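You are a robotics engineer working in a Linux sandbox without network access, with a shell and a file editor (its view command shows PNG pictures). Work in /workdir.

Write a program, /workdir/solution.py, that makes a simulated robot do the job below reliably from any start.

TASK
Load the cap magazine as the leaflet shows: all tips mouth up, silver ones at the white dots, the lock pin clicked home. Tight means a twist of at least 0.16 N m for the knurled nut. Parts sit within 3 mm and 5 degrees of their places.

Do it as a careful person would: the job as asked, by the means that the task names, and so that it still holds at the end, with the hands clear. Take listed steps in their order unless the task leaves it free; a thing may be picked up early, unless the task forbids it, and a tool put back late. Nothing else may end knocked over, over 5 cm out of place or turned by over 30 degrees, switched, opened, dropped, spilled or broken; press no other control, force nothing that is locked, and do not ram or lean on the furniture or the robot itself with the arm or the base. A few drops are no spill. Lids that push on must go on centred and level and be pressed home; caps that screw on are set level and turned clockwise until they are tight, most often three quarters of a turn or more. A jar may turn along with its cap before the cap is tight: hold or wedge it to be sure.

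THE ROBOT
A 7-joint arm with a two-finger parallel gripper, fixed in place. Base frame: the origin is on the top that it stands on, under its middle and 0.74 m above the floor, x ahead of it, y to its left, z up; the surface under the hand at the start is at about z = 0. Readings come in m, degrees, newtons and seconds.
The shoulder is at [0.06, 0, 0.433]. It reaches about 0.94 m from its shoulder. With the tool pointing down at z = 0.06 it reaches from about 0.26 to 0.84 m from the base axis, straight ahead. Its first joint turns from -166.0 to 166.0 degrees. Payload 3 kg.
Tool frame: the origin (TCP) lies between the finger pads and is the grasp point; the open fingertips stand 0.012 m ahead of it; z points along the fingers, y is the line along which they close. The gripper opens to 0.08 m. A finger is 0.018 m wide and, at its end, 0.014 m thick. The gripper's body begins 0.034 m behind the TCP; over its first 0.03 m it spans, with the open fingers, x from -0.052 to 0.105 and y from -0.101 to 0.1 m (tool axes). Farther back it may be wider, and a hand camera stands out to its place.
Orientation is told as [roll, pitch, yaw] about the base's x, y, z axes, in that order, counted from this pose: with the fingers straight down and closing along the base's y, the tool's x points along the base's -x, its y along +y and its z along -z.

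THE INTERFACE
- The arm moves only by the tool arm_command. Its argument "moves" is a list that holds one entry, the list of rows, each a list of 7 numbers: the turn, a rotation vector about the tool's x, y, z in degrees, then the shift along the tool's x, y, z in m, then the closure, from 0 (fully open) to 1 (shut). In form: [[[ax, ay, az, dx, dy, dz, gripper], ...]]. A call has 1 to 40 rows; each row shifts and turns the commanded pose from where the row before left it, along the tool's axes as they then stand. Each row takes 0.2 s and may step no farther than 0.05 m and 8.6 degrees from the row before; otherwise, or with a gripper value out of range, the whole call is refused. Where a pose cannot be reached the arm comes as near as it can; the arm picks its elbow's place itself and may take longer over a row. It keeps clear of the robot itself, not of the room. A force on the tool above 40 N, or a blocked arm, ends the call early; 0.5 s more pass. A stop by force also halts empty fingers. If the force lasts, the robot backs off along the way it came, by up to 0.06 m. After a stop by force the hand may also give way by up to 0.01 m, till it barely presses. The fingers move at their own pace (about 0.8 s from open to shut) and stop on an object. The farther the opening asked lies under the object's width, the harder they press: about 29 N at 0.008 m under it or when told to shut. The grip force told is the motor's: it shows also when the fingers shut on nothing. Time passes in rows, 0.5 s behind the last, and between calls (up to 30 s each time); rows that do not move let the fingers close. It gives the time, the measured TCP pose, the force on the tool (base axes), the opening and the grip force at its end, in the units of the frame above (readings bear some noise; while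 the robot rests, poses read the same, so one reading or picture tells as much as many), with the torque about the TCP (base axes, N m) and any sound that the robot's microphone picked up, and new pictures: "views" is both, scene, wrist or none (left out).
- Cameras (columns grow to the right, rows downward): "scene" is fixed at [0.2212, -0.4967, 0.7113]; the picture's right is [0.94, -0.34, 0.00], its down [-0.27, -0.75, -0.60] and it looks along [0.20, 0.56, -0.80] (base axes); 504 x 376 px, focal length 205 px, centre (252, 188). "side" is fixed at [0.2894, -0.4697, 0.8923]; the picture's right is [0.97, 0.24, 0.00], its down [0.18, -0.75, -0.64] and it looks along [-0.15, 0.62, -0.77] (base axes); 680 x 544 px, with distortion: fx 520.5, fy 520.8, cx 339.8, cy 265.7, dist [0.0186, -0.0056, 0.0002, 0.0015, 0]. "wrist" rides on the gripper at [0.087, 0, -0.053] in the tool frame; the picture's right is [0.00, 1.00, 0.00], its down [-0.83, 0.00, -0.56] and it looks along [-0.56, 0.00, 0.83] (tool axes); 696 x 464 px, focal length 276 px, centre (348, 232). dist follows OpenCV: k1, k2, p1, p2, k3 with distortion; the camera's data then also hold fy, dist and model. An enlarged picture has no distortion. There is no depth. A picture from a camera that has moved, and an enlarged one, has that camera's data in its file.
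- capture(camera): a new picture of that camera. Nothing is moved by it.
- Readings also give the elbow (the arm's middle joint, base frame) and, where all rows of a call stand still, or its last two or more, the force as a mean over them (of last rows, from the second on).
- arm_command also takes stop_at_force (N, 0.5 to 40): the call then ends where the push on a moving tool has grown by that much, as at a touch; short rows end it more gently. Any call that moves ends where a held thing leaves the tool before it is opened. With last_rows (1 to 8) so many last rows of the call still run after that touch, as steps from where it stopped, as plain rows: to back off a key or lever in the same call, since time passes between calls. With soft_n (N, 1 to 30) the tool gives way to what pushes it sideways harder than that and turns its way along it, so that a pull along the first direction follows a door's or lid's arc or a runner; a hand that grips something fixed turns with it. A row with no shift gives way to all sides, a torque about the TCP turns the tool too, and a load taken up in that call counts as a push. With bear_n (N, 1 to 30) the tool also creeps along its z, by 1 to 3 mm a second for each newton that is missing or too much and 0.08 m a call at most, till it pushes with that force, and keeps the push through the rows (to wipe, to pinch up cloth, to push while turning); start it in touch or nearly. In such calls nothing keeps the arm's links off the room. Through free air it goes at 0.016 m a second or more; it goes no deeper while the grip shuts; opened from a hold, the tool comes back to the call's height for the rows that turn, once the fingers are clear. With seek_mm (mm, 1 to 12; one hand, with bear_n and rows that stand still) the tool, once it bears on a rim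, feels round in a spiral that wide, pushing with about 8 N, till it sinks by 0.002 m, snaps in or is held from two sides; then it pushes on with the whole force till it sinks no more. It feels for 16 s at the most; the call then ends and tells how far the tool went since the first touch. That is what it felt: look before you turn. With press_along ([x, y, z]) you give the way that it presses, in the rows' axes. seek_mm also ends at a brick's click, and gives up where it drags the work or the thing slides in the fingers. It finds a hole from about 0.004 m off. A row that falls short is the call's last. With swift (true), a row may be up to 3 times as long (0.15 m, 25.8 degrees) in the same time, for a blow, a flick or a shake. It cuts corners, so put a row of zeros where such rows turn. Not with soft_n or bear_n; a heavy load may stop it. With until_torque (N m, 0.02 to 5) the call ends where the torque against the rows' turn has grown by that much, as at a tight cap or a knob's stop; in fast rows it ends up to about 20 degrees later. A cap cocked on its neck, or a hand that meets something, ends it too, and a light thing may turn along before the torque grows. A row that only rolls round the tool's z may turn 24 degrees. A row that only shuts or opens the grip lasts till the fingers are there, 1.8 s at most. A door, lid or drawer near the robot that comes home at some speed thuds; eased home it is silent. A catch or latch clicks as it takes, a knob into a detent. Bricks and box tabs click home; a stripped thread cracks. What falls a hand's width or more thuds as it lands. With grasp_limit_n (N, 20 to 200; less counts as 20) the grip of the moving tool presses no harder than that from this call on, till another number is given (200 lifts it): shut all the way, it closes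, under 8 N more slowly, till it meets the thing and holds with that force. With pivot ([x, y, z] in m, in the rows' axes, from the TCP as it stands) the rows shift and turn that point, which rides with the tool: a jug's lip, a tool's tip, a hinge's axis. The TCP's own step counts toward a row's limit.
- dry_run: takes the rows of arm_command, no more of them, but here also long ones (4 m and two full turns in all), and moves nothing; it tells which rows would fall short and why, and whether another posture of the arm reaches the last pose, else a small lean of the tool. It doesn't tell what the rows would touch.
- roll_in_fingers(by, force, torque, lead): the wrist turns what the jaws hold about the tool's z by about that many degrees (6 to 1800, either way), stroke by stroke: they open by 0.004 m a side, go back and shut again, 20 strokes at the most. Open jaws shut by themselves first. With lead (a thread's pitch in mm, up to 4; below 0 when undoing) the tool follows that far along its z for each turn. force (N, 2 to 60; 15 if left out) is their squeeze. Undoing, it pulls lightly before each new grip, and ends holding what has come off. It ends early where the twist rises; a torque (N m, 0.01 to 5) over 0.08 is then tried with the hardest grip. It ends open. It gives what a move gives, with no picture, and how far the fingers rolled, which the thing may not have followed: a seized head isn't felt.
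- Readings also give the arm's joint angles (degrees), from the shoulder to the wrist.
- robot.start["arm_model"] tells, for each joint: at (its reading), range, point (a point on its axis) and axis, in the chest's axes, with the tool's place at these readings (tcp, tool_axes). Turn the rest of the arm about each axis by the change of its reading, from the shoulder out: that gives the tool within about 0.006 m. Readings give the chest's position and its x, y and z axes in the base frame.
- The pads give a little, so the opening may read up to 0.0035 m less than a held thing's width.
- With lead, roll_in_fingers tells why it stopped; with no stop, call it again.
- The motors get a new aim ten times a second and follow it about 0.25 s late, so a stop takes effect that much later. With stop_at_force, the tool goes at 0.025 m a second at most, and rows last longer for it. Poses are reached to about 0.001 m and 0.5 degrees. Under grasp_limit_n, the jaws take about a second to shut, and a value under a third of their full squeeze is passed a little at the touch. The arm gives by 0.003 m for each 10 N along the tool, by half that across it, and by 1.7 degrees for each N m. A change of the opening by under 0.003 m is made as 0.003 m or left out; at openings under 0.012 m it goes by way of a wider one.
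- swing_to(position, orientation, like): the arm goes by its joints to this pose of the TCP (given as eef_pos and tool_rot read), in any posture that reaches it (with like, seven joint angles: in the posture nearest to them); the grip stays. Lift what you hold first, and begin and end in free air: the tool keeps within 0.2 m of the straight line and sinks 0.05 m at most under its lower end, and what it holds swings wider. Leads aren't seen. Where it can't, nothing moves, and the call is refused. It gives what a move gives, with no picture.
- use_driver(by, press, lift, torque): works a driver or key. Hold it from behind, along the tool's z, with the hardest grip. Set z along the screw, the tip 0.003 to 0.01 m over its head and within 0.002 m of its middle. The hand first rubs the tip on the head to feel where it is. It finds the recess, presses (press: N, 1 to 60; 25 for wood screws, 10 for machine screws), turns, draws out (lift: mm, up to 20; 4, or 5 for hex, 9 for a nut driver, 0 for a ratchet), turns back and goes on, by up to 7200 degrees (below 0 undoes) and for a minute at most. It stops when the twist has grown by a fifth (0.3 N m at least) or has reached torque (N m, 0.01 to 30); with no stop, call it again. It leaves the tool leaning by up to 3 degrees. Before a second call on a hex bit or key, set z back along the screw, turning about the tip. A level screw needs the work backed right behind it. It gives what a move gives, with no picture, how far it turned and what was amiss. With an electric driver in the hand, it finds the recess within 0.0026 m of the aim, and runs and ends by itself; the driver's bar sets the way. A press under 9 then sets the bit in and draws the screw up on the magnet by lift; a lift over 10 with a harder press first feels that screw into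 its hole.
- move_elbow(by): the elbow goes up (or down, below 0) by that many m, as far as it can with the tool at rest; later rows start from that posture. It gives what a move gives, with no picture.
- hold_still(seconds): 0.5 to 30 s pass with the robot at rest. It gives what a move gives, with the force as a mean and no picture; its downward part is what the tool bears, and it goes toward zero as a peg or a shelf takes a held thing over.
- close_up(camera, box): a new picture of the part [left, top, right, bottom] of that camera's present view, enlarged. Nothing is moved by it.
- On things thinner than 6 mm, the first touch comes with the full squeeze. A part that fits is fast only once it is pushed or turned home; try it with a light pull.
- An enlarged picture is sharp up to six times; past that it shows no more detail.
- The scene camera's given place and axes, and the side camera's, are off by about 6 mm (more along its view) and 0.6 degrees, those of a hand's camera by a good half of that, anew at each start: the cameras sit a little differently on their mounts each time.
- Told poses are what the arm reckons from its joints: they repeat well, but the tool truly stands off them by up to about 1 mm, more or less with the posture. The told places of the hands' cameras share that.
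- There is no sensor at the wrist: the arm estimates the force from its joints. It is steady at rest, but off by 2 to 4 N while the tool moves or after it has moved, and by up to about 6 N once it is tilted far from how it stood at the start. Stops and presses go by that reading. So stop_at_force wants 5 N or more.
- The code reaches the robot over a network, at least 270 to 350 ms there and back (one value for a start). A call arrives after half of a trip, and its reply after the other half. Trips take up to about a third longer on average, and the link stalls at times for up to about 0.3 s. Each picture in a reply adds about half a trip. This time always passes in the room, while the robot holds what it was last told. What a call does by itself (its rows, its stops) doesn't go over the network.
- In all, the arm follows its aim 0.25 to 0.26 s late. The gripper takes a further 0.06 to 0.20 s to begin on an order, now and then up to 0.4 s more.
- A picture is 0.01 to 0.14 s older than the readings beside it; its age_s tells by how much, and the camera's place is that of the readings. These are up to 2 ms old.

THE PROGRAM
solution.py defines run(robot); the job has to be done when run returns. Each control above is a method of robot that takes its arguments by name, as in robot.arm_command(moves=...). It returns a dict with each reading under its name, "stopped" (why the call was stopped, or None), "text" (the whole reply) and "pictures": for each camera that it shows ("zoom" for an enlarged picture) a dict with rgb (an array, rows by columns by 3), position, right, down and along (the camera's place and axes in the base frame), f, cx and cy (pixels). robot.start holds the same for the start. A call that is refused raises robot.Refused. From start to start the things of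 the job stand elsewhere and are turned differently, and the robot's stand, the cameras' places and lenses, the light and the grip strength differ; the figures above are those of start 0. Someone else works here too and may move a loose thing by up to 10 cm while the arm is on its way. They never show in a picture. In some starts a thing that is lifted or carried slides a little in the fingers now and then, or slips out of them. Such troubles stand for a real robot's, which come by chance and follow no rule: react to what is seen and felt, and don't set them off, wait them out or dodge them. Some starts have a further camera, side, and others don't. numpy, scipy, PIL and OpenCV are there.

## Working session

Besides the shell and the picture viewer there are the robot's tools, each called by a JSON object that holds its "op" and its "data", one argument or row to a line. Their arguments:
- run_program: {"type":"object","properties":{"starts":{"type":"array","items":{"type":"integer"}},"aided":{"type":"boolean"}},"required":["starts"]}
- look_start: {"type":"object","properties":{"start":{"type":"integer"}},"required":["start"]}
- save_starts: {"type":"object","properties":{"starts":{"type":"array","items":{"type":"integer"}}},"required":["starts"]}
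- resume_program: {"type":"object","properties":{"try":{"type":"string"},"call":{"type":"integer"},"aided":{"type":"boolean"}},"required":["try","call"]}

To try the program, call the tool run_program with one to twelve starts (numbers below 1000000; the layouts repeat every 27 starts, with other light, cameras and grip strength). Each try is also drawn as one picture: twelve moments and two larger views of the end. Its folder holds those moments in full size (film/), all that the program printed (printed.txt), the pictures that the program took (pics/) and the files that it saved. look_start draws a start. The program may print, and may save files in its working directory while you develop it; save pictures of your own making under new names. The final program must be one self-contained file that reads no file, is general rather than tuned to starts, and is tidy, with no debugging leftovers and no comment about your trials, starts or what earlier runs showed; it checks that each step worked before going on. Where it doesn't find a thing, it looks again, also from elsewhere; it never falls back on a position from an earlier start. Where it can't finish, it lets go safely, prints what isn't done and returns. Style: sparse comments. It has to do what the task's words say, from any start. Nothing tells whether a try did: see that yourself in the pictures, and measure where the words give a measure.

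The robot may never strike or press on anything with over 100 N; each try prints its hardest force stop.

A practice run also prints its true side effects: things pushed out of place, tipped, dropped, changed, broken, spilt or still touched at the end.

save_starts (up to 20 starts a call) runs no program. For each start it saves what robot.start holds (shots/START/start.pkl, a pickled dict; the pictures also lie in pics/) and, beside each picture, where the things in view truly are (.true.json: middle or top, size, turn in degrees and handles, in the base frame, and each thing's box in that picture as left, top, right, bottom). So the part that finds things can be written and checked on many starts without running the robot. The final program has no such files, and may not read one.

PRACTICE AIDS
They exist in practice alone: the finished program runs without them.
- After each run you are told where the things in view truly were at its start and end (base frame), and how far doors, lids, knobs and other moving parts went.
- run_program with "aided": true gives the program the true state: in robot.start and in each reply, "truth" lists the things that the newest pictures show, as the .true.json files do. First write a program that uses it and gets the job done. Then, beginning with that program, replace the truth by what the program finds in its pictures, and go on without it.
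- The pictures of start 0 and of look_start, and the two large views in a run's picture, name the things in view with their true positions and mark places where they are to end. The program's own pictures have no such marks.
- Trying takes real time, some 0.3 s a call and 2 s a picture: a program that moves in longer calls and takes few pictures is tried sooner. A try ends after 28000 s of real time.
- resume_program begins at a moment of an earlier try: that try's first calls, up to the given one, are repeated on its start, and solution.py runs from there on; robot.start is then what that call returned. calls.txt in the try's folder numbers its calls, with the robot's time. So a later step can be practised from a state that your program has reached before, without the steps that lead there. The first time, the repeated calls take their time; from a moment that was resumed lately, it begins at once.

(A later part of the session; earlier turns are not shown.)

```bash
cd /workdir && cat src/d_picture.py src/e_shapes.py
```

```text
# ---------------------------------------------------------------- pictures

class Camera:
    """The hand camera: where the robot believes it (at, axes, in the tool's axes), and its offset from there."""

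    def __init__(self, first):
        self.f, self.size = first['f'], np.array(np.shape(first['rgb'])[1::-1])
        self.at, self.axes, self.offset = CAMERA_AT, CAMERA_AXES, np.zeros(6)


class Picture:
    def __init__(self, data, camera, gap):
        self.rgb, self.camera, self.gap = np.asarray(data['rgb']), camera, gap
        self.size = np.array(self.rgb.shape[1::-1])
        self.f, self.middle = data['f'], np.array([data['cx'], data['cy']], float)
        u, _, v = np.linalg.svd(np.stack([data['right'], data['down'], data['along']], 1).astype(float))
        self.told_at, self.told_axes = np.array(data['position'], float), u @ v
        self.tool_R = self.told_axes @ camera.axes.T
        self.tool_p = self.told_at - self.tool_R @ camera.at

    @property
    def eye(self):
        return self.told_at + self.told_axes @ self.camera.offset[:3]

    @property
    def axes(self):
        return self.told_axes @ spin(self.camera.offset[3:])

    def project(self, P):
        d = (P - self.eye) @ self.axes
        return d[..., :2] / np.maximum(d[..., 2:], 1e-3) * self.f + self.middle

    def ground(self, uv, z):
        ray = np.concatenate([(uv - self.middle) / self.f, np.ones_like(uv[..., :1])], -1) @ self.axes.T
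        return self.eye + ray * ((z - self.eye[2]) / np.minimum(ray[..., 2:], -0.05))

    def scale(self, p):
        """Pixels per metre at p."""
        return self.f / length(p - self.eye)

    def sample(self, image, uv):
        flat = (np.clip(uv, -9, 9999).reshape(-1, uv.shape[-2], 2) - 0.5).astype(np.float32)
        return cv2.remap(image, flat, None, cv2.INTER_LINEAR).reshape(uv.shape[:-1] + image.shape[2:])

    def paint(self, mask, P, value):
        uv = self.project(P[(P - self.eye) @ self.axes[:, 2] > 0.005])
        if len(uv) > 2:
            cv2.fillConvexPoly(mask, cv2.convexHull(np.clip(uv, -2e4, 2e4).astype(np.int32)), value)

    @cached_property
    def clear(self):
        """1 where the fingers are not in the way."""
        mask = np.ones(self.rgb.shape[:2], np.float32)
        for side in (1, -1):
            for piece in FINGER_OUTLINES:
                self.paint(mask, place_points((piece + [0, self.gap / 2, 0]) * [1, side, 1], self.tool_p, self.tool_R), 0)
        return mask

    @cached_property
    def soft(self):
        return cv2.GaussianBlur(np.sqrt(self.rgb.astype(np.float32) / 255), (0, 0), 1.0)

    @cached_property
    def slopes(self):
        """The structure tensor (trace, difference, cross term) in units of the picture's grain."""
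        gy, gx = np.gradient(self.soft, axis=(0, 1))
        tensor = np.stack([(gx * gx + gy * gy).sum(2), (gx * gx - gy * gy).sum(2), 2 * (gx * gy).sum(2)], -1)
        return tensor / (9 * np.percentile(tensor[::3, ::3, 0], 35) + 0.003 ** 2)

    def directions(self, blur):
        """The doubled direction of edges, of length 1 where they are distinct."""
        tensor = cv2.GaussianBlur(self.slopes, (0, 0), max(blur / 2, 0.3))
        return cv2.GaussianBlur(tensor[..., 1:] / (tensor[..., :1] + 1), (0, 0), max(blur / 2, 0.3)) * self.clear[..., None]

    @cached_property
    def colours(self):
        """Brightness, warmth and greenness, as logarithms against the table's blue."""
        log = np.log(cv2.GaussianBlur(self.rgb, (0, 0), 0.8).astype(np.float32) + 10)
        r, g, b = np.moveaxis(log, 2, 0)
        blue = (b - r > 0.22) & (b - g > 0.06) & (g - r > 0.1) & (g > 4.1)
        if blue.mean() > 0.03:
            blue &= b - r > 0.75 * np.percentile((b - r)[blue], 70)
        r, g, b = np.moveaxis(log - (np.median(log[blue], 0) if blue.mean() > 0.02 else np.log([115, 160, 205])), 2, 0)
        return np.stack([(r + g + b) / 3, r - b, g - (r + b) / 2], -1).astype(np.float32)

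    @cached_property
    def odd(self):
        """1 where something else than the table shows."""
        coarse = np.clip(self.colours * 100 + 128, 0, 255).astype(np.uint8)
        local = self.colours - (cv2.medianBlur(coarse, 31).astype(np.float32) - 128) / 100
        bright, warm, green = np.moveaxis(self.colours, 2, 0)
        return ((abs(warm) > 0.22) | (abs(green) > 0.15) | (bright < -0.95)
                | (local[..., 1] > 0.1) | (local[..., 0] > 0.2) & (bright > -0.2)).astype(np.uint8)

    @cached_property
    def table(self):
        """The outline of the table top in the picture."""
        _, labels, stats, _ = cv2.connectedComponentsWithStats(cv2.erode(1 - self.odd, np.ones((5, 5), np.uint8)))
        blue = np.bincount(labels.ravel(), ((abs(self.colours[..., 1]) < 0.12) & (abs(self.colours[..., 0]) < 0.4)).ravel())
        blue[0] = 0
        mask = (blue >= 0.2 * blue.max())[labels].astype(np.uint8)
        return np.vstack(cv2.findContours(mask, cv2.RETR_EXTERNAL, cv2.CHAIN_APPROX_NONE)[0])[:, 0]


# ---------------------------------------------------------------- matching edges

def ring(r, z, n, at=(0, 0), arc=(0, 360), face=1, hole=False):
    """Edge points in mm, each with its tangent and the normals of the two faces that meet there."""
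    out = heading(arc[0] + (np.arange(n) + 0.5) * (arc[1] - arc[0]) / n)
    up = np.tile(face * UP, (n, 1))
    return np.stack([np.array([*at, z]) + r * out, np.cross(UP, out), up, up if hole else out], 1)


def line(a, b, z, n):
    a, b = np.array([*a, z], float), np.array([*b, z], float)
    up = np.tile(UP, (n, 1))
    return np.stack([a + np.outer((np.arange(n) + 0.5) / n, b - a), np.tile(unit(b - a), (n, 1)), up, up], 1)


def rectangle(x, y, z, n, corner=0, at=0):
    return np.vstack([line((at + s * x, corner - y), (at + s * x, y - corner), z, n) for s in (1, -1)]
                     + [line((at + corner - x, s * y), (at + x - corner, s * y), z, n) for s in (1, -1)])


def dee(r, flat, z):
    a = np.degrees(np.arccos(flat / r))
    half = 0.85 * np.sqrt(r * r - flat * flat)
    return np.vstack([ring(r, z, 14, arc=(a + 5, 355 - a), hole=True), line((flat, -half), (flat, half), z, 6)])


class Shape:
    """The edges of a thing; profile lists (r, z) up its round side, which gives its silhouette."""

    def __init__(self, *outlines, profile=()):
        self.points, self.tangents, self.faces, self.walls = np.moveaxis(np.vstack(outlines), 1, 0)
        self.points = self.points / 1000
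        stations = [(np.add(a, np.subtract(b, a) * (i + 0.5) / n), unit(np.array([b[1] - a[1], a[0] - b[0]], float)))
                    for a, b, n in profile for i in range(n)]
        self.sides, self.normals = np.moveaxis(np.reshape(stations, (-1, 2, 2)), 1, 0)
        self.sides = self.sides / 1000

    def edges(self, p, R, eye):
        """The points and tangents that show from the eye, in the thing's own axes."""
        e = (eye - p) @ R
        view = e - self.points
        shown = ((view * self.faces).sum(1) > 0.1 * length(view)) | ((view * self.walls).sum(1) > 0.1 * length(view))
        P, T = [self.points[shown]], [self.tangents[shown]]
        (r, z), (nr, nz) = self.sides.T, self.normals.T
        cosine = (nr * r - nz * (e[2] - z)) / (nr * max(length(e[:2]), 1e-6))
        ok = abs(cosine) < 0.95
        for side in (1, -1):
            out = heading(bearing(e) + side * np.degrees(np.arccos(cosine[ok])))
            P.append(out * r[ok, None] + UP * z[ok, None])
            T.append(np.cross(out * nr[ok, None] + UP * nz[ok, None], unit(e - P[-1])))
        return np.vstack(P), np.vstack(T)


def edge_normals(picture, P, T):
    uv = picture.project(P)
    t = unit(picture.project(P + 1e-4 * T) - uv)
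    return uv, np.stack([t[:, 1], -t[:, 0]], 1)


def edge_scores(picture, shape, centres, turns, step, pivot):
    """For each turn, how well the edges fit (0 to 1) with the shape's pivot at each of the centres."""
    middle = centres.mean(0)
    field = picture.directions(min(0.7 * step * picture.scale(middle), 9))
    for R in turns:
        P, T = shape.edges(middle - R @ pivot, R, picture.eye)
        P, T = (P - pivot) @ R.T, T @ R.T
        uv, n = edge_normals(picture, middle + P, T)
        doubled = np.stack([n[:, 0] ** 2 - n[:, 1] ** 2, 2 * n[:, 0] * n[:, 1]], 1).astype(np.float32)
        found = picture.sample(field, picture.project(centres[:, None] + P)).reshape(len(centres), -1)
        yield found @ doubled.ravel() / max(picture.sample(picture.clear, uv[None]).sum(), 0.6 * len(P))


def match(picture, shape, centres, turns, step, pivot=np.zeros(3)):
    """The best of these turns and places for the shape's pivot: (score, p, R)."""
    scores = np.array(list(edge_scores(picture, shape, centres, turns, step, pivot)))
    i, k = np.unravel_index(scores.argmax(), scores.shape)
    return scores[i, k], centres[k] - turns[i] @ pivot, turns[i]


def match_in_space(pictures, kind, places, turns, step):
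    """For each place of a kind's middle, its best score over all pictures and the turn that gives it."""
    layer = step * 0.3 / kind.extent
    z = np.round(places[:, 2:] / layer) * layer
    streams, lookups = [], []
    for picture in pictures:
        cells, lookup = np.unique(np.round(picture.ground(picture.project(places), z) / step), axis=0, return_inverse=True)
        streams.append(edge_scores(picture, kind.shape, cells * step, turns, step, kind.middle))
        lookups.append(lookup.ravel())
    best, which = np.full(len(places), -1.0), np.zeros(len(places), int)
    for i, rows in enumerate(zip(*streams)):
        score = np.mean([row[lookup] for row, lookup in zip(rows, lookups)], 0)
        which[score > best] = i
        best = np.maximum(best, score)
    return best, turns[which]


def grid(middle, reach, step, axes=np.eye(3)[:2]):
    g = np.arange(-round(reach / step), round(reach / step) + 1) * step
    offsets = np.stack(np.meshgrid(g, g), -1).reshape(-1, 2)
    return middle + offsets[length(offsets) <= reach + step / 2] @ axes


class EdgePoints:
    """Where a picture shows the edges of a shape that stands about at (p, R)."""

    def __init__(self, picture, shape, p, R, reach):
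        P, T = shape.edges(p, R, picture.eye)
        uv, n = edge_normals(picture, p + P @ R.T, T @ R.T)
        self.picture, self.shape, self.scale = picture, shape, picture.scale(p)
        span = max(reach * self.scale, 2.0)
        s = np.linspace(-1, 1, 2 * int(min(2 * span, 25)) + 1)
        probes = uv[:, None] + n[:, None] * (s * span)[:, None]
        shown = picture.sample(picture.clear, probes).min(1) > 0.99
        trace, difference, cross = np.moveaxis(picture.sample(picture.slopes, probes), 2, 0)
        along = difference * (n[:, :1] ** 2 - n[:, 1:] ** 2) + cross * 2 * n[:, :1] * n[:, 1:]
        normal = [picture.sample(picture.soft, probes + k * n[:, None]) for k in (0.75, -0.75)]
        strength = length(normal[0] - normal[1])
        k, i = (strength * (1 - 0.3 * s * s)).argmax(1), np.arange(len(P))
        found = shown & (k > 0) & (k < len(s) - 1) & (along[i, k] > 0.5 * (trace[i, k] + 1))
        k, i = k[found], i[found]
        a, b, c = strength[i, k - 1], strength[i, k], strength[i, k + 1]
        offset = s[k] + np.clip(0.5 * (a - c) / np.minimum(a - 2 * b + c, -1e-9), -1, 1) * (s[1] - s[0])
        self.points, self.normals, self.uv = P[i], n[i], uv[i] + n[i] * offset[:, None] * span
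        self.expected = max(shown.sum(), 0.5 * len(P), 1)

    def misses(self, p, R):
        """In mm."""
        return ((self.picture.project(p + self.points @ R.T) - self.uv) * self.normals).sum(1) / self.scale * 1000

    def quality(self, p, R):
        share = (abs(self.misses(p, R)) < 0.25 + 600 / self.scale).sum() / self.expected
        return np.sqrt(share * max(match(self.picture, self.shape, p[None], [R], 0.0007)[0], 0))


def refine(pictures, shape, p, R, freedom, reaches):
    """Fits a pose that is free along the rows of freedom (shift, turn): (quality from 0 to 1, p, R)."""
    def pose(x):
        twist = x @ freedom
        return p + twist[:3], spin(twist[3:]) @ R

    def misses(x):
        return np.concatenate([e.misses(*pose(x)) for e in edges])

    x = np.zeros(len(freedom))
    for reach in reaches:
        edges = [EdgePoints(picture, shape, *pose(x), reach) for picture in pictures]
        slopes = np.stack([misses(x + d) - misses(x - d) for d in 0.05 * np.eye(len(x))], 1) / 0.1
        for _ in range(8):
            off = misses(x)
            weighted = slopes.T / (1 + (off / max(250 * reach, 0.15)) ** 2)
            x = x - np.linalg.solve(weighted @ slopes + 0.03 * np.eye(len(x)), weighted @ off + 0.03 * x)
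    p, R = pose(x)
    return np.mean([e.quality(p, R) for e in edges]), p, R


ANY_WAY = np.diag([0.002] * 3 + [0.03] * 3)
SLIDING, SHIFTING, PLANAR, LEVEL = ANY_WAY[:2], ANY_WAY[:3], ANY_WAY[[0, 1, 5]], ANY_WAY[[0, 1, 2, 5]]
```

```bash
cd /workdir && cat src/f_kinds.py src/g_sight.py
```

```text
# ---------------------------------------------------------------- the things

POCKETS = 18 + 36 * np.arange(10)
DOTTED = (18, 126, 162, 270)
POCKET_RING, POST_AT, MOUTH_AT = 0.047, 0.08, 0.0228
WHEEL_SEAT, COVER_SEAT, NUT_SEAT, PIN_SEAT, SHOULDER_TOP, STUD_TOP = 0.026, 0.051, 0.069, 0.055, 0.068, 0.0812


def holes(r, z, n, places):
    return np.vstack([ring(r, z, n, at, hole=True) for at in places])


UPRIGHT, LYING = turn(1, [0, 90])


class Kind:
    """rests: (axes, height of the origin) on a flat top; period: how it repeats about its axis, 0 if it is round."""

    def __init__(self, name, shape, solids, radius, period, rests=((UPRIGHT, 0),), middle=0.0):
        self.name, self.shape, self.solids, self.radius, self.period = name, shape, solids, radius, period
        self.rests, self.middle = rests, middle * UP
        self.corners = np.vstack([s.corners for s in solids])
        self.extent = length(self.corners - self.middle).max()


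DRUM = Kind('drum', Shape(ring(67.8, 32, 48), ring(63.3, 32, 30, hole=True), ring(8.8, 50.5, 20, (80, 0)),
                          holes(3, 50.5, 12, [(80, 0)]), rectangle(97.3, 77.3, 11.6, 9, 4)),
            [slab(0.0973, 0.0773, 0, 0.0116), column(0.068, 0, 0.032), column(0.008, 0, SHOULDER_TOP),
             column(0.004, 0, STUD_TOP), column(0.0088, 0, 0.0505, (POST_AT, 0))], 0.068, 360, middle=0.032)
WHEEL = Kind('wheel', Shape(ring(60.3, 13.2, 30), holes(8.3, 13.2, 8, 47 * heading(POCKETS)[:, :2]),
                            holes(3.6, 13.3, 12, 31 * heading(DOTTED)[:, :2]), ring(14.9, 25, 12), dee(8.4, 5.5, 25)),
             [column(0.0605, 0, 0.0132), column(0.015, 0, 0.025)], 0.06, 360, middle=0.013)
COVER = Kind('cover', Shape(ring(14.9, 17.9, 24), dee(8.4, 5.5, 17.9), ring(64, 4, 40, arc=(22, 338)),
                            holes(4.05, 4, 12, [(80, 0)]), holes(7.1, 4, 12, [(0, 47)]),
                            line((62, 21.2), (85, 10.8), 4, 8), line((62, -21.2), (85, -10.8), 4, 8)),
             [column(0.064, 0, 0.004), slab(0.016, 0.014, 0, 0.004, (0.076, 0)), column(0.015, 0, 0.018)], 0.064, 360, middle=0.004)
NUT = Kind('nut', Shape(ring(15.1, 16, 30), holes(4.25, 16, 12, [(0, 0)]), ring(15.1, 5.9, 24, face=-1),
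                        ring(8.9, 0, 16, face=-1, hole=True), profile=[((15.1, 6), (15.1, 15), 3)]),
           [column(0.015, 0, 0.016)], 0.015, 0, middle=0.011)
MOUTH = ring(7.75, 22.8, 24), holes(6.25, 22.8, 20, [(0, 0)])
TIP = Shape(*MOUTH, ring(5.5, 1.9, 14, face=-1, hole=True),
            profile=[((3, 0), (5.6, 2), 1), ((5.6, 2), (7.4, 4.5), 1), ((7.4, 4.5), (7.9, 8), 2), ((7.9, 8), (7.9, 21), 5)])
SILVER, COPPER = (Kind(f'{metal} tip', TIP, [column(0.008, 0, MOUTH_AT)], 0.008, 0, ((UPRIGHT, 0), (LYING, 0.008)), 0.013)
                  for metal in ('silver', 'copper'))
SUNK_TIP = Kind('tip', Shape(*MOUTH, profile=[((7.9, 14), (7.9, 21), 3)]),
                [column(0.008, 0.015, MOUTH_AT)], 0.008, 0, middle=0.019)
PIN = Kind('pin', Shape(ring(8, 0, 20, face=-1), ring(6.4, 19, 14), ring(1.6, -20, 6, face=-1),
                        profile=[((1.6, -20), (2.7, -16), 2), ((2.7, -16), (2.7, -1), 5), ((8, 1), (8, 16.5), 8),
                                 ((8, 17), (6.4, 19), 1)]),
           [column(0.008, 0, 0.019), column(0.003, -0.02, 0)], 0.008, 0, ((LYING, 0.008),), 0.009)
SUNK_PIN = Kind('pin', Shape(ring(8, 0, 20, face=-1), ring(6.4, 19, 14), profile=[((8, 1), (8, 16.5), 8), ((8, 17), (6.4, 19), 1)]),
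                [column(0.008, 0, 0.019)], 0.008, 0, middle=0.009)
HOLES = {'long block': [(x, y) for x in (-20, 20) for y in (-40, 0, 40)],
         'square block': [(x, y) for x in (-20, 20) for y in (-20, 20)]}
LONG_BLOCK = Kind('long block', Shape(rectangle(36, 57, 15, 14, 6), holes(8.6, 15, 8, HOLES['long block'])),
                  [slab(0.036, 0.057, 0, 0.015)], 0.038, 180, middle=0.015)
SQUARE_BLOCK = Kind('square block', Shape(rectangle(36, 36, 15, 12, 6), holes(8.6, 15, 8, HOLES['square block'])),
                    [slab(0.037, 0.037, 0, 0.015)], 0.038, 90, middle=0.015)
PIN_BLOCK = Kind('pin block', Shape(rectangle(20, 20, 21, 10, 5), holes(3.6, 21, 10, [(0, 0)])),
                 [slab(0.02, 0.02, 0, 0.021)], 0.022, 90, middle=0.021)
CLUTTER = Kind('something', None, [column(0.015, 0, 0.028)], 0.015, 0)
LEAFLET = Kind('leaflet', None, [Solid([(1, 0, 0), (-1, 0, 0), (0, -265, 156.5), (0, 265, 36.5), UP],
                                       [(x, *yz) for x in (-0.215, 0.215)
                                        for yz in ((-0.006, 0), (0.154, 0.272), (0.2, 0))])], 0.2, 360)
BLOCKS = LONG_BLOCK, SQUARE_BLOCK, PIN_BLOCK
WANTED = {WHEEL: 1, SILVER: 4, COPPER: 6, COVER: 1, NUT: 1, PIN: 1}


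class Thing:
    def __init__(self, kind, p, R):
        self.kind, self.p, self.R, self.slid = kind, p, R, False

    @property
    def middle(self):
        return self.p + self.R @ self.kind.middle

    @property
    def solids(self):
        return [s.placed(self.p, self.R) for s in self.kind.solids]

    @property
    def yaw(self):
        return bearing(self.R[:, 0])

    @property
    def in_a_hole(self):
        return self.kind.shape is TIP and self.R[2, 2] > 0.99 and self.p[2] > 0.002

    def moved(self, p, R):
        return Thing(self.kind, p + R @ self.p, R @ self.R)

    def seen_from(self, p, R):
        return Thing(self.kind, (self.p - p) @ R, R.T @ self.R)


class Room:
    """What is known to be where."""

    def __init__(self):
        self.furniture = [*STAND, TABLE]
        self.drum, self.fixed, self.loose = None, [], []
        self.table = None

    def solids(self, *but):
        return self.furniture + [s for t in self.fixed + self.loose if t not in but for s in t.solids]

    def all(self, *kinds):
        return [t for t in self.loose if t.kind in kinds]

    def seated(self, kind):
        return next((t for t in self.fixed if t.kind is kind), None)

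    def floor(self, p, below, *but):
        """The height of the highest top at p that lies lower than below."""
        return max(s.high[2] for s in self.solids(*but)
                   if s is TABLE or (s.high[2] < below and s.distance(at_height(p, s.high[2] - 0.001)[None])[0] < 0))

    def on_drum(self, thing):
        return thing.middle[2] > 0.028 and apart(thing.middle, self.drum.p) < 0.075

    def missing(self):
        return [k for k, n in WANTED.items() if sum(t.kind is k for t in self.fixed + self.loose) < n]


# ---------------------------------------------------------------- finding things

SURE = 0.48
OFFSET_SPREAD = np.array([0.004, 0.004, 0.006, 0.006, 0.006, 0.006])
LEAFLET_FACE = np.array([[0.21, 0, 0], [0, 0.1565, 0.265]])
ALL_WAYS = np.vstack([turn(2, np.linspace(0, 360, round(1 + 19 * np.sin(np.radians(pitch))), endpoint=False)) @ turn(1, pitch)
                      for pitch in range(0, 181, 18)])


def end_on(held):
    """1 if the camera looks along a held thing's axis, 0 if it looks across it."""
    return abs(unit(PAD - CAMERA_AT) @ held.R[:, 2])


class Sight:
    def __init__(self, arm, room):
        self.arm, self.room, self.camera = arm, room, Camera(arm.robot.start['pictures']['wrist'])

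    def picture(self, p=None, radius=None):
        """A new picture, enlarged to that radius round p if one is given."""
        arm, camera = self.arm, self.camera
        if p is None:
            return Picture(arm.robot.capture(camera='wrist')['pictures']['wrist'], camera, arm.gap)
        d = ((p - arm.p) @ arm.R - camera.at) @ camera.axes - camera.offset[:3]
        focal = camera.f / max(d[2], 0.02)
        half = camera.size / 2 * np.clip(2 * radius * focal / camera.size[1], 1 / 6, 1)
        middle = np.clip(d[:2] * focal + camera.size / 2, half, camera.size - half)
        box = [int(round(x)) for x in (*middle - half, *middle + half)]
        return Picture(arm.robot.close_up(camera='wrist', box=box)['pictures']['zoom'], camera, arm.gap)

    def fit(self, picture, kind, around, reach, axes=UPRIGHT, height=0.0, play=180):
        """The best pose near a place, with the origin at that height and these axes turned about the vertical: (quality, thing)."""
        step = np.clip(max(kind.radius / 12, reach / 12), 0.001, 0.004)
        period = kind.period if abs(axes[2, 2]) > 0.99 else 360
        span, pace = min(period / 2, play), min(np.degrees(1.4 * step / kind.extent), 8)
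        turns = turn(2, np.arange(-(span // pace), span // pace + 1) * pace) @ axes
        centres = grid(at_height(around, height + (axes @ kind.middle)[2]), reach, step)
        _, p, R = match(picture, kind.shape, centres, turns, step, kind.middle)
        freedom = PLANAR if period else SLIDING
        _, p, R = refine([picture], kind.shape, p, R, freedom, (1.3 * step, 0.7 * step))
        if kind is WHEEL and span > 18:
            _, p, R = match(picture, kind.shape, p[None], R @ turn(2, POCKETS - 18), 0.001)
        quality, p, R = refine([picture], kind.shape, p, R, freedom, (0.001, 0.0007))
        return quality, Thing(kind, p, R)

    def tint(self, picture, thing):
        """Its middling brightness, its warmth where it is warmest and its middling greenness."""
        mask = np.zeros(picture.rgb.shape[:2], np.uint8)
        body = thing.solids[0].corners
        picture.paint(mask, 0.8 * body + 0.2 * body.mean(0), 1)
        shown = mask * picture.clear > 0
        return np.diag(np.percentile(picture.colours[shown], (50, 75, 50), 0)) if shown.any() else np.full(3, np.nan)

    def named(self, picture, thing):
        """Whether its colour suits its kind; a tip gets the kind of its metal."""
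        bright, warm, green = self.tint(picture, thing)
        if thing.kind.shape is TIP:
            thing.kind = COPPER if warm > 0.75 else SILVER
            return green > -0.35 if warm > 0.75 else bright > -0.9
        if thing.kind is PIN:
            return warm > 0.75 and green < -0.3
        return warm < 0.75 and (bright > -0.4 if thing.kind is COVER else bright < 0)

    def find_drum(self, picture):
        cell = 0.003
        g = np.arange(-0.6, 0.6, cell)
        places = at_height(picture.eye, 0.032) + np.stack([*np.meshgrid(g, g), np.zeros((len(g), len(g)))], -1)
        warm = picture.sample((picture.colours[..., 1] > 0.75).astype(np.float32), picture.project(places))
        r = length(np.stack(np.meshgrid(*[np.arange(-32, 33) * cell] * 2), -1))
        inside, outside = r < 0.064, (r > 0.08) & (r < 0.096)
        score = cv2.filter2D(warm, -1, inside / inside.sum() - outside / outside.sum())
        for _ in range(3):
            spot = places.reshape(-1, 3)[score.argmax()]
            quality, drum = self.fit(self.picture(spot, 0.14), DRUM, spot, 0.018)
            if quality > 0.42:
                return drum
            score[apart(places, spot) < 0.06] = -1
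        return None

    def find_wall(self, picture):
        """The wall stands along the table's edge behind the drum."""
        normals = heading(self.room.drum.yaw + 90 + np.arange(-15, 15.1, 0.5))
        depth = picture.ground(picture.table.astype(float), 0.0) @ normals.T
        edge = np.percentile(depth, 99.5, 0)
        inside = ((picture.table > 4) & (picture.table < picture.size - 4)).all(1)
        k = ((abs(depth[inside] - edge) < 0.005).sum(0) - 2 * abs(np.arange(len(normals)) - 30)).argmax()
        return slab(1, 2, 0, 2, (edge[k] + 1, 0)).placed(0 * UP, turn(2, bearing(normals[k])))

    def find_leaflet(self, picture):
        """The pose at which its face covers paper, and has the table round it: (score, thing)."""
        bright, warm, _ = np.moveaxis(picture.colours, 2, 0)
        paper = np.where((bright > 0) & (warm > 0.3), 1.0, np.where(picture.odd, -0.2, -1.0))
        rim = [(x, 0) for x in np.linspace(-1, 1, 15)] + [(x, y) for x in (-1, 1) for y in np.linspace(0.05, 1, 10)]
        inward = np.array([(-x * (abs(x) == 1) / 0.21, (y == 0) / 0.308) for x, y in rim])
        drum = self.room.drum
        best = (-1, drum.p + 0.2 * drum.R[:, 1], drum.yaw)
        for reach, step, span, pace in ((0.4, 0.012, 48, 4), (0.018, 0.003, 5, 1)):
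            field = cv2.GaussianBlur((paper * picture.clear).astype(np.float32), (0, 0), 0.4 * step * picture.scale(drum.p))
            places, found = grid(best[1], reach, step), []
            for yaw in best[2] + np.arange(-span, span + 1, pace):
                inner, outer = (picture.sample(field, picture.project(
                    places[:, None] + (rim + side * (0.003 + 0.7 * step) * inward) @ LEAFLET_FACE @ turn(2, yaw).T)) for side in (1, -1))
                score = np.minimum(inner, -outer).clip(0).mean(1) + 0.3 * inner.mean(1)
                found.append((score.max(), places[score.argmax()], yaw))
            best = max(found, key=lambda f: f[0])
        return best[0], Thing(LEAFLET, best[1], turn(2, best[2]))

    def calibrate(self, views):
        """Fits the camera's offset and the drum's pose to views (picture, tool p, tool R); gives how many served."""
        drum, camera = self.room.drum, self.camera
        camera.at = np.mean([(picture.told_at - p) @ R for picture, p, R in views], 0)
        camera.axes = Rotation.from_matrix([R.T @ picture.told_axes for picture, _, R in views]).mean().as_matrix()
        marks = np.vstack([0.066 * heading(np.arange(0, 360, 60)) + 0.032 * UP, [POST_AT, 0, 0.05]])

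        def misses(x):
            camera.offset = x[:6] * OFFSET_SPREAD
            drum.p, drum.R = start + x[6:8] @ (0.03 * np.eye(3)[:2]), turn(2, yaw + 4 * x[8])
            return np.concatenate([(picture.project(drum.p + marks @ drum.R.T) - uv).ravel() / picture.scale(drum.p) / spread
                                   for picture, uv, spread in sightings] + [x])

        start, yaw, x = drum.p, drum.yaw, np.zeros(9)
        for search in (0.02, 0.004):
            sightings = []
            for picture, _, _ in views:
                p, R = max((match(picture, DRUM.shape, grid(drum.p + dz * UP, search, 0.002), [drum.R], 0.002)
                            for dz in np.linspace(-0.6, 0.6, 7) * search), key=lambda found: found[0])[1:]
                quality, p, R = refine([picture], DRUM.shape, p, R, ANY_WAY, (0.004, 0.003, 0.002, 0.001, 0.0007))
                if quality > 0.5:
                    sightings.append((picture, picture.project(p + marks @ R.T), 0.0004 + 0.002 * length(picture.eye - p)))
            x = least_squares(misses, x, loss='soft_l1', f_scale=2).x
            misses(x)
        return len(sightings)

    def scan(self):
        """Adds the things on the table that are in view and not yet known."""
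        picture, room = self.picture(), self.room
        unknown = cv2.fillConvexPoly(np.zeros_like(picture.odd), cv2.convexHull(picture.table), 1) & (picture.clear > 0)
        unknown = cv2.erode(unknown, np.ones((7, 7), np.uint8)) & picture.odd
        for outline in cv2.findContours(unknown, cv2.RETR_LIST, cv2.CHAIN_APPROX_SIMPLE)[0]:
            if cv2.contourArea(outline) < np.pi * (0.013 * picture.f / picture.eye[2]) ** 2:
                cv2.drawContours(unknown, [outline], 0, 1, -1)

        def explain(solids, margin):
            mask = np.zeros_like(unknown)
            for s in solids:
                picture.paint(mask, s.corners, 1)
            unknown[cv2.dilate(mask, cv2.getStructuringElement(cv2.MORPH_ELLIPSE, (2 * margin + 1,) * 2)) > 0] = 0

        explain(STAND + [s for t in room.fixed for s in t.solids], 4)
        explain([s for t in room.loose if t.kind is not CLUTTER for s in t.solids], 3)
        cell = 0.0015
        g = np.arange(-0.45, 0.45, cell)
        places = at_height(picture.eye, 0.012) + np.stack([*np.meshgrid(g, g), np.zeros((len(g), len(g)))], -1)
        pixels = picture.project(places)
        near = (apart(places, picture.eye) < 0.9 * picture.eye[2]) & (apart(places, SHOULDER) < 0.95)
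        for block in room.all(LONG_BLOCK, SQUARE_BLOCK):
            self.scan_block(block)
        for _ in range(45):
            depth = cv2.distanceTransform(picture.sample(unknown, pixels) * near, cv2.DIST_L2, 5) * cell
            spot, radius = places.reshape(-1, 3)[depth.argmax()], depth.max()
            if radius < 0.0035:
                break
            thing = self.identify(spot, radius)
            if thing:
                self.add(thing)
                explain(thing.solids + (self.scan_block(thing) if thing.kind.name in HOLES else []), 3)
            elif 0.006 < radius < 0.03 and clearance(spot[None, None], room.solids(), beneath=False)[0] > 0.015:
                room.loose.append(Thing(CLUTTER, at_height(spot, 0), UPRIGHT))
            explain([column(0.8 * radius if thing else 1.3 * radius, 0.011, 0.013, spot)], 1)

    def knows(self, thing):
        return any(t.kind.shape is thing.kind.shape and length(t.middle - thing.middle) < 0.012 for t in self.room.loose + self.room.fixed)

    def add(self, thing):
        """Enters a thing unless it is known already; it takes the place of what could not be named there."""
        room = self.room
        if not self.knows(thing):
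            room.loose = [t for t in room.loose if t.kind is not CLUTTER or apart(t.p, thing.middle) > thing.kind.extent + 0.012]
            room.loose.append(thing)

    def identify(self, spot, radius):
        """The thing on the table that makes a patch of that radius, or None."""
        picture = self.picture(spot, 1.8 * radius + 0.025)
        kinds = [k for k in (WHEEL, SILVER, COVER, NUT, PIN, *BLOCKS)
                 if (0.012 if k is COVER else 0.4 * k.radius) < radius < 1.6 * k.radius + 0.005
                 and (k.shape is TIP or not any(t.kind is k for t in self.room.loose + self.room.fixed))]
        found = []
        for kind in kinds:
            reach = 0.012 + 0.4 * abs(kind.radius - radius) + 0.02 * (kind is LONG_BLOCK)
            for rest in kind.rests:
                quality, thing = self.fit(picture, kind, spot, reach, *rest)
                if quality > SURE and self.named(picture, thing):
                    found.append((quality + 2 * min(kind.extent, 0.07) + 0.1 * (rest is kind.rests[0]), thing))
        return max(found, key=lambda f: f[0])[1] if found else None

    def locate(self, pictures, kind, around, reach):
        """A thing that may lie any way and on anything, from pictures taken from several sides; None if there is none."""
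        room = self.room
        solids = [s for t in room.fixed + room.loose if t.kind not in (CLUTTER, LEAFLET) for s in t.solids
                  if s.distance(at_height(around, s.high[2])[None])[0] < reach]
        top = max([0] + [s.high[2] for s in solids])
        step, turns = 0.002, ALL_WAYS
        if kind.period:
            _, level = max((self.fit(pictures[0], kind, around, reach, UPRIGHT, z) for z in np.arange(0, top + 0.02, 0.012)),
                           key=lambda f: f[0])
            step, turns, solids = 0.003, np.vstack([leans(7, 14, 21) @ turn(2, yaw) @ level.R for yaw in (-3, 0, 3)]), []
            around, reach = level.middle, 0.015
        places = np.vstack([grid(at_height(around, z), reach, step) for z in np.arange(0.004, top + 0.028, step)])
        places = places[clearance(places[:, None], solids) > 0.002]
        scores, axes = match_in_space(pictures, kind, places, turns, step)
        found = []
        for _ in range(4):
            k = scores.argmax()
            for start in axes[k] @ turn(1, [0] if kind.period else [0, 180]):
                _, p, R = refine(pictures, kind.shape, places[k] - start @ kind.middle, start, ANY_WAY, (1.6 * step, step, 0.0015, 0.001))
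                quality = np.mean([refine([picture], kind.shape, p, R, SLIDING, (0.001, 0.0007))[0] for picture in pictures])
                thing, lowest = Thing(kind, p, R), p[2] + (kind.corners @ R[2]).min()
                if quality > 0.55 and lowest > -0.004 and self.named(pictures[0], thing) and not self.knows(thing):
                    found.append((quality, thing))
            scores[length(places - places[k]) < 0.007] = -1
        return self.rested(pictures[0], max(found, key=lambda f: f[0])[1]) if found else None

    def rested(self, picture, thing):
        """The thing measured anew as lying flat on the top under it, if it nearly does."""
        floor, axis = self.room.floor(thing.middle, thing.middle[2] + 0.001), thing.R[:, 2]
        for axes, height in thing.kind.rests:
            flat = swivel(axis, UP if axes is UPRIGHT else axis * [1, 1, 0])
            if rotation_between(flat, UPRIGHT) < (2.5 if thing.kind.period else 7) and abs(thing.p[2] - floor - height) < 0.004:
                return self.fit(picture, thing.kind, thing.middle, 0.004, flat @ thing.R, floor + height, 4)[1]
        return thing

    def scan_block(self, block):
        """Adds the tips that stand in a block and gives their solids."""
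        if apart(block.p, self.arm.p + self.arm.R @ CAMERA_AT) > 0.3:
            return []
        picture, solids = self.picture(block.middle, 0.075), []
        for hole in HOLES[block.kind.name]:
            tip = self.tip_at(picture, block.p + block.R @ np.array([*hole, 4]) / 1000)
            if tip:
                self.add(tip)
                solids += tip.solids
        return solids

    def tip_at(self, picture, p):
        """The tip that stands in a dark hole at p, if there is one; its rim is brighter than what lies round it."""
        quality, tip = self.fit(picture, SUNK_TIP, p, 0.003, UPRIGHT, p[2])
        circles = tip.p + MOUTH_AT * UP + np.multiply.outer([0.007, 0.0095], heading(np.arange(0, 360, 10)))
        rim, around = np.median(picture.sample(picture.colours, picture.project(circles)), 1)
        if quality > SURE and rim[0] > around[0] - 0.12 and rim[1] < 2:
            return Thing(COPPER if self.tint(picture, tip)[1] > 0.75 else SILVER, tip.p, tip.R)
        return None

    def confirm(self, thing):
        """The thing as it is seen from close by, or None if it is not about there."""
        picture = self.picture(thing.middle, thing.kind.extent + 0.016)
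        quality, seen = self.fit(picture, thing.kind, thing.middle, 0.009, thing.R, thing.p[2], 12)
        return seen if quality > SURE and self.named(picture, seen) and seen.kind is thing.kind else None

    def seated(self, goal):
        """The thing that is seen at its goal in the magazine, or None."""
        if goal.kind is NUT:
            return None if self.nut_height(goal.p) is None else goal
        picture = self.picture(goal.middle, goal.kind.extent + 0.016)
        if goal.kind.shape is TIP:
            return self.tip_at(picture, goal.p)
        kind = SUNK_PIN if goal.kind is PIN else goal.kind
        _, seen = self.fit(picture, kind, goal.middle, 0.004, goal.R, goal.p[2], 12)
        quality, p, _ = refine([picture], kind.shape, seen.p, seen.R, LEVEL if kind.period else SHIFTING, (0.0015, 0.001, 0.0007))
        return Thing(goal.kind, at_height(seen.p, goal.p[2]), seen.R) if quality > 0.55 and length(p - goal.p) < 0.004 else None

    def nut_height(self, seat):
        """How far the nut stands above its seat on the stud, or None if it is not there."""
        picture = self.picture(seat + 0.014 * UP, 0.04)
        _, p, R = match(picture, NUT.shape, seat + np.outer(np.arange(-0.003, 0.014, 0.0005), UP), [UPRIGHT], 0.001)
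        quality, p, R = refine([picture], NUT.shape, p, R, SHIFTING * [0.1, 0.1, 1, 0, 0, 0], (0.0015, 0.001, 0.0007))
        there = p[2] > seat[2] - 0.008 and quality > (0.35 if self.named(picture, Thing(NUT, p, R)) else 0.55)
        return p[2] - seat[2] if there else None

    def drift(self, thing):
        """How far a part of the magazine appears from its place in this posture; notes how it has turned in its play."""
        kind = thing.kind
        picture = self.picture(thing.middle, kind.extent + 0.01)
        _, seen = self.fit(picture, kind, thing.middle, 0.004, self.room.drum.R, thing.p[2], 0 if kind is DRUM else 12)
        quality, p, R = refine([picture], kind.shape, seen.p, seen.R, LEVEL, (0.002, 0.0015, 0.001, 0.0007))
        if quality < SURE or apart(p, thing.p) > 0.003 or length(p - thing.p) > 0.006:
            return 0 * UP
        if kind is not DRUM:
            thing.R = R
        return np.clip(p - thing.p, -0.0015, 0.0015)

    def hold(self, held):
        """How a thing sits in the fingers now (in the tool's axes), or None if it can't be made out."""
        kind, arm = held.kind, self.arm
        picture = self.picture(arm.p + arm.R @ held.middle, 1.3 * kind.extent + 0.012)
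        expected = held.moved(picture.tool_p, picture.tool_R)
        x, y, z = picture.tool_R.T
        ray = picture.tool_R @ unit(PAD - CAMERA_AT)
        freedom = ANY_WAY if kind.period else np.array([[*0.002 * z, 0, 0, 0], [*0.00015 * ray, 0, 0, 0], [*0.0003 * y, 0, 0, 0],
                                                        [0, 0, 0, *0.03 * y]])
        pivot = (PAD - held.p) @ held.R
        pitches = np.arange(-10, 11) * 1.5 if kind.period else np.arange(-10, 11) * 4 if end_on(held) < 0.9 else [0]
        turns = [spin(np.radians(pitch) * y) @ expected.R @ turn(2, yaw)
                 for pitch in pitches for yaw in ((-6, -3, 0, 3, 6) if kind.period else (0,))]
        places = grid(picture.tool_p + picture.tool_R @ PAD, 0.011, 0.001, np.array([x * bool(kind.period), z]))
        found = []
        for bonus, (p, R) in ((0.04, (expected.p, expected.R)), (0, match(picture, kind.shape, places, turns, 0.0012, pivot)[1:])):
            quality, p, R = refine([picture], kind.shape, p, R, freedom, (0.002, 0.0012, 0.0008, 0.0006))
            found.append((quality + bonus, Thing(kind, p, R)))
        quality, seen = max(found, key=lambda f: f[0])
        return seen.seen_from(picture.tool_p, picture.tool_R) if quality > 0.4 else None
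```

```bash
cd /workdir && cat src/h_plan.py
```

```text
# ---------------------------------------------------------------- choosing poses

WAYS_OUT = [0.035 * UP, 0.02 * UP] + [0.06 * h + z * UP for z in (0.035, 0.005) for h in heading(np.arange(0, 360, 45))]


class Approach:
    """A working pose of the tool; it is reached from posture by way of hover and above."""

    def __init__(self, p, R, gap, above, hover, posture, cost):
        self.p, self.R, self.gap, self.above, self.hover, self.posture, self.cost = p, R, gap, above, hover, posture, cost


def approaches(solids, near, p, R, costs, gap, rise=0.0, load=None, margin=0.004):
    """The tool poses at which hand and arm keep clear, best first. load: the points of what is held there."""
    fingers = finger_points(gap)
    heights = np.linspace(0, rise, 4 if rise else 1)
    finger_room = np.min([clearance(place_points(fingers, p + h * UP, R), solids, beneath=False) for h in heights], 0)
    hand_room = np.min([clearance(place_points(HAND, p + h * UP, R), solids) for h in heights]
                       + [clearance(place_points(CAMERA_BODY, p, R), STAND) - 0.009], 0)
    costs = costs + 5000 * np.maximum(0.007 - finger_room, 0) + 1500 * np.maximum(0.018 - hand_room, 0)
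    queue = [(costs[i], i, None) for i in np.nonzero((finger_room > 0.3 * margin) & (hand_room > margin))[0]]
    heapq.heapify(queue)
    while queue:
        cost, i, found = heapq.heappop(queue)
        if found is None:
            q, effort = best_posture(p[i], R[i], solids, near)
            if q is not None:
                heapq.heappush(queue, (cost + effort, i, q))
        elif isinstance(found, Approach):
            yield found
        else:
            above, way, posture = p[i] + rise * UP, 0 * UP, found
            if rise:
                way, posture = way_out(solids, found, above, R[i], np.vstack([fingers, HAND]), None if load is None else load + rise * UP)
            if posture is not None:
                cost += 200 * length(way[:2])
                heapq.heappush(queue, (cost, i, Approach(p[i], R[i], gap, above, above + way, posture, cost)))


def way_out(solids, q, p, R, points, load):
    points = place_points(points, p, R)
    if load is not None:
        points = np.vstack([points, load])
    at_first = clearance(points[None], solids)[0]
    ends = np.array(WAYS_OUT)[:, None]
    room = np.min([clearance(points + share * ends, solids) + 0.008 * (1 - share) for share in (0.25, 0.5, 0.75, 1)], 0)
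    ease = np.minimum(np.minimum(room, 0.012), clearance(points + ends, STAND) / 3)
    for k in np.argsort(-ease, kind='stable')[:4]:
        if room[k] > max(min(at_first - 0.001, 0.008), 0.002):
            posture = best_posture(p + WAYS_OUT[k], R, solids, q, 0.6)[0]
            if posture is not None and abs(posture - q).max() < 45:
                return WAYS_OUT[k], posture
    return 0 * UP, None


def viewpoints(target, distance, yaw):
    """Tool poses that see the target in the middle of the part of the picture that the fingers leave free."""
    options = list(itertools.product(leans(12, 24, 36), range(-180, 180, 20)))
    R = np.array([L @ attitude(yaw + offset, 22) for L, offset in options])
    p = np.array([target + distance * L[:, 2] for L, _ in options]) - R @ CAMERA_AT
    return p, R, np.array([angle_between(L[:, 2], UP) + 0.4 * abs(offset) for L, offset in options])


def view_room(eyes, target, solids):
    """How far the line of sight from each eye keeps from the solids."""
    return clearance(target + (eyes - target)[:, None] * np.linspace(0.2, 1, 25)[:, None], solids)


# Heights along a thing's axis: where the pads go when it stands and when it lies, and the top that lies under them.
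GRIPS = {WHEEL: (0.02, 0, 0.0132), COVER: (0.012, 0, 0.004), NUT: (0.0142, 0.011, 0), SILVER: (0.0235, 0.019, 0),
         COPPER: (0.0235, 0.019, 0), PIN: (0.0125, 0.0125, 0), **dict.fromkeys(BLOCKS, (0.009, 0, 0))}
WIDTHS = {WHEEL: 0.03, COVER: 0.03, NUT: 0.03, SILVER: 0.016, COPPER: 0.016, PIN: 0.016,
          LONG_BLOCK: 0.072, SQUARE_BLOCK: 0.073, PIN_BLOCK: 0.04}


def finger_depth(R):
    """How far the fingers reach below the tool's origin."""
    return -(R[..., 2, :] @ finger_points(0.016).T).min(-1)


def by_its_ends(held):
    return abs(held.R[1, 2]) > 0.7


def grip_width(held):
    return np.ptp(held.kind.corners[:, 2]) if by_its_ends(held) else WIDTHS[held.kind]


def gripped(thing, p, R):
    """The thing in the tool's axes, once the pads have drawn it to the middle and turned it square."""
    held = thing.seen_from(p, R)
    axis = held.R[:, 2]
    level = held.kind.corners[:, 2]
    pivot = held.p + axis * ((level.min() + level.max()) / 2 if by_its_ends(held) else (PAD - held.p) @ axis)
    squared = swivel(axis, axis * ([0, 1, 0] if by_its_ends(held) else [1, 0, 1]))
    axes = squared @ held.R
    if not held.kind.period:
        x = UP if by_its_ends(held) else np.cross([0, 1, 0], axes[:, 2])
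        axes = np.stack([x, np.cross(axes[:, 2], x), axes[:, 2]], 1)
    return Thing(held.kind, pivot * [1, 0, 1] + squared @ (held.p - pivot), axes)


def serves(held):
    """The nut has to be held level; the pin as it was taken, and so that the camera sees its shaft."""
    if held.kind is NUT:
        return angle_between(held.R[:, 2], -UP) < 8
    return not by_its_ends(held) and (held.kind is not PIN or (end_on(held) < 0.6 and not held.slid))


def least_pitch(held):
    """How near to upright the hand can turn a held thing close over the table."""
    return angle_between(attitude(0, np.arange(-30, 49, 6)) @ held.R[:, 2], UP).min()


def combinations(*choices):
    return np.reshape(np.meshgrid(*choices), (len(choices), -1))


class Planner:
    def __init__(self, arm, room):
        self.arm, self.room, self.refused = arm, room, []

    def dislike(self, p, R):
        return sum((length(p - at) < 0.03) * (30 * (off < 18) + 1000 * (off < 3))
                   for at, axes in self.refused for off in [rotation_between(R, axes)])

    def grips(self, thing):
        """The ways to grip a thing, best first; closer quarters are tried when the roomy ones have run out."""
        def by_cost(*streams):
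            return heapq.merge(*streams, key=lambda grip: grip.cost)

        any_tilt = np.arange(-38, 62, 3)
        if thing.kind in BLOCKS:
            roomy, close = self.standing_grips(thing, thing.yaw + np.arange(90, 450, thing.kind.period), any_tilt), ()
        elif abs(thing.R[2, 2]) > 0.5:
            roomy = self.standing_grips(thing, np.arange(0, 360, 10), (0, 12, -12, 24, -24, -29, 35, -33, 42, 47, 51, 55, 58))
            close = (self.standing_grips(thing, np.arange(yaw, yaw + 40, 5), any_tilt, 0.007, 0.002) for yaw in range(0, 360, 40))
        else:
            tilts = 0, 15, -15, 28, -28, 36, 41, 46, 51
            roomy = by_cost(*(self.lying_grips(thing, ends, tilts, (0, 0.005, -0.005)) for ends in (False, True)))
            close = (self.lying_grips(thing, ends, any_tilt, aside, 0.008, 0.002)
                     for ends in (False, True) for aside in (0, 0.005, -0.005, 0.009, -0.009))
        yield from itertools.takewhile(lambda grip: grip.cost < 1000, roomy)
        yield from by_cost(*close)

    def standing_grips(self, thing, yaws, tilts, play=0.014, margin=0.004):
        level, _, deck = GRIPS[thing.kind]
        side = np.sign(thing.R[2, 2])
        axis = side * thing.R[:, 2]
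        yaw, tilt, higher = combinations(yaws, tilts, (0, 1))
        R = attitude(yaw, tilt)
        level = (level if side > 0 else -0.004) + higher * 0.0001 * abs(tilt)
        if deck:
            level = np.maximum(level, side * deck + 0.002 + finger_depth(R) + R[:, 2] @ PAD)
        R = swivel(UP, axis) @ R
        costs = 1.2 * abs(tilt) + 10 * (tilt != 0) + 15 * higher + 150 * abs(R[:, 2, 1])
        return self.pinches(thing, thing.p + level[:, None] * axis, R, costs, WIDTHS[thing.kind] + play, margin)

    def lying_grips(self, thing, by_ends, tilts, asides, play=0.014, margin=0.004):
        axis, ends = thing.R[:, 2], thing.kind.corners[:, 2]
        side, skew, tilt, aside = combinations((0, 180), (0, 7, -7, 14, -14, 24, -24), tilts, asides)
        yaw = bearing(axis) + side + skew + 90 * by_ends
        level, width = ((ends.min() + ends.max()) / 2, np.ptp(ends)) if by_ends else (GRIPS[thing.kind][1], WIDTHS[thing.kind])
        costs = 1.5 * np.minimum(abs(tilt), 2 * abs(tilt - 46)) + 3 * abs(skew) + 6000 * abs(aside) + 90 * by_ends
        return self.pinches(thing, thing.p + level * axis + aside[:, None] * heading(yaw), attitude(yaw, tilt), costs, width + play, margin)

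    def pinches(self, thing, pads, R, costs, gap, margin):
        p = pads - R @ PAD
        floor = self.room.floor(thing.middle, thing.middle[2] + 0.004, thing)
        p[:, 2] = np.maximum(p[:, 2], floor + 0.002 + finger_depth(R))
        return approaches(self.room.solids(thing), self.arm.q, p, R, costs + self.dislike(p, R) + 50000 * (0.004 - margin),
                          min(gap, FULL_GAP), 0.03, np.vstack([s.corners for s in thing.solids]), margin)

    def grip_without(self, part, gone, instead=()):
        """The best grip on a part if some things were gone, or None."""
        loose = self.room.loose
        self.room.loose = [t for t in loose if t not in gone] + list(instead)
        grip = next(self.grips(part), None)
        self.room.loose = loose
        return grip

    def nudges(self, block, part):
        """The short slides of a block that let the hand get at a part, best first: (grip, shift)."""
        group = [t for t in self.room.loose if t is block or t.in_a_hole and apart(t.p, block.p) < 0.05]
        body = place_points(shell(1000 * block.kind.corners.min(0) + 2 * UP, 1000 * block.kind.corners.max(0), 8), block.p, block.R)
        others, grips, found = self.room.solids(*group), list(itertools.islice(self.grips(block), 12)), []
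        for shift in 0.04 * heading(np.arange(0, 360, 30)):
            grip = next((g for g in grips if any(approaches(others, g.posture, g.p + [shift], g.R[None], np.zeros(1), g.gap, 0.03))), None)
            if grip and clearance(body + [[shift]], others, beneath=False)[0] > 0.004:
                freed = self.grip_without(part, group, [t.moved(shift, UPRIGHT) for t in group])
                found += [(grip.cost + freed.cost, grip, shift)] if freed else []
        return [f[1:] for f in sorted(found, key=lambda f: f[0])]

    def tool_for(self, held, goal, spins):
        """The tool poses that put a held thing at its goal, and by how much the fingers keep it above that."""
        R = goal.R @ turn(2, spins) @ held.R.T
        p = goal.p - R @ held.p
        short = 0 * spins
        if held.kind.shape is TIP or goal.p[2] < WHEEL_SEAT - 0.001:
            floor = self.room.floor(goal.middle, goal.middle[2] + 0.004)
            short = np.maximum(floor + (0.003 if floor else 0.0012) + finger_depth(R) - p[:, 2], 0)
        return p + short[:, None] * UP, R, short

    def puts(self, held, goal, near):
        """The ways to bring a held thing to its goal, best first."""
        p, R, short = self.tool_for(held, goal, np.zeros(1) if held.kind.period else np.arange(0, 360, 10))
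        on_shaft = apart(goal.p, self.room.drum.p) < 0.01
        rise = STUD_TOP + 0.008 - goal.p[2] if on_shaft else 0.036
        load = np.vstack([s.corners for s in goal.solids])
        ok = short < short.min() + 0.002
        return approaches(self.room.solids(), near, p[ok], R[ok], self.dislike(p[ok], R[ok]) + 2000 * short[ok],
                          grip_width(held) + 0.008, rise, load)

    def transfer(self, thing, goal):
        """The best grip with which a thing can be brought to its goal in one go: (cost, grip)."""
        best, known = (np.inf, None), {}
        for grip in itertools.islice(self.grips(thing), 150):
            if grip.cost > best[0] - 8:
                break
            held = gripped(thing, grip.p, grip.R)
            key = tuple(held.R.round(2).ravel())
            if key not in known:
                known[key] = next(self.puts(held, goal, grip.posture), None) if serves(held) else None
            if known[key]:
                best = min(best, (grip.cost + known[key].cost + 60 * max(end_on(held) - 0.6, 0), grip), key=lambda b: b[0])
        return best

    def righting(self, thing):
        """A grip with which a thing can be laid from its head onto its side, or stood upright; None if there is no good one."""
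        wanted = max(angle_between(thing.R[:, 2], UP) - 72, 18)
        grips = itertools.takewhile(lambda grip: grip.cost < 220, self.grips(thing))
        return next((grip for grip in grips if least_pitch(gripped(thing, grip.p, grip.R)) < wanted), None)

    def free_spots(self, kind):
        """Free places on the table within easy reach, the nearest first."""
        spots = grid(at_height(self.room.drum.p, 0), 0.5, 0.025)
        inside = np.array([cv2.pointPolygonTest(self.room.table, (x, y), True) for x, y, _ in spots.tolist()])
        spots = spots[(inside > 0.1) & (abs(apart(spots, SHOULDER) - 0.5) < 0.2)]
        solids = [s for s in self.room.solids() if s is not TABLE]
        room = np.min([clearance((spots + z * UP)[:, None], solids, cap=0.2) for z in (0.003, 0.08)], 0) - kind.extent
        cost = apart(spots, self.arm.p) + abs(apart(spots, SHOULDER) - 0.47) + 8 * np.maximum(0.1 - room, 0)
        chosen = []
        for k in np.argsort(cost):
            if room[k] > 0.02 and all(apart(spots[k], c) > 0.08 for c in chosen):
                chosen.append(spots[k])
        return chosen[:8]

    def parking(self, held, rests, goal):
        """Where to put a held thing down, if possible so that it can be brought to the goal from there: (thing, put)."""
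        options = (Thing(held.kind, spot + height * UP, turn(2, yaw) @ axes)
                   for spot in self.free_spots(held.kind) for axes, height in rests
                   for yaw in (range(0, 360, 20) if held.kind.period or axes is not UPRIGHT else (0,)))
        best = (np.inf, None, None)
        for tried, thing in enumerate(options):
            put = next(self.puts(held, thing, self.arm.q), None)
            if put and put.cost < best[0]:
                onward = min(self.transfer(thing, goal)[0], 400) if goal else 0
                best = min(best, (put.cost + onward, thing, put), key=lambda b: b[0])
            if best[0] < 70 + 3 * tried:
                break
        return best[1:]
```

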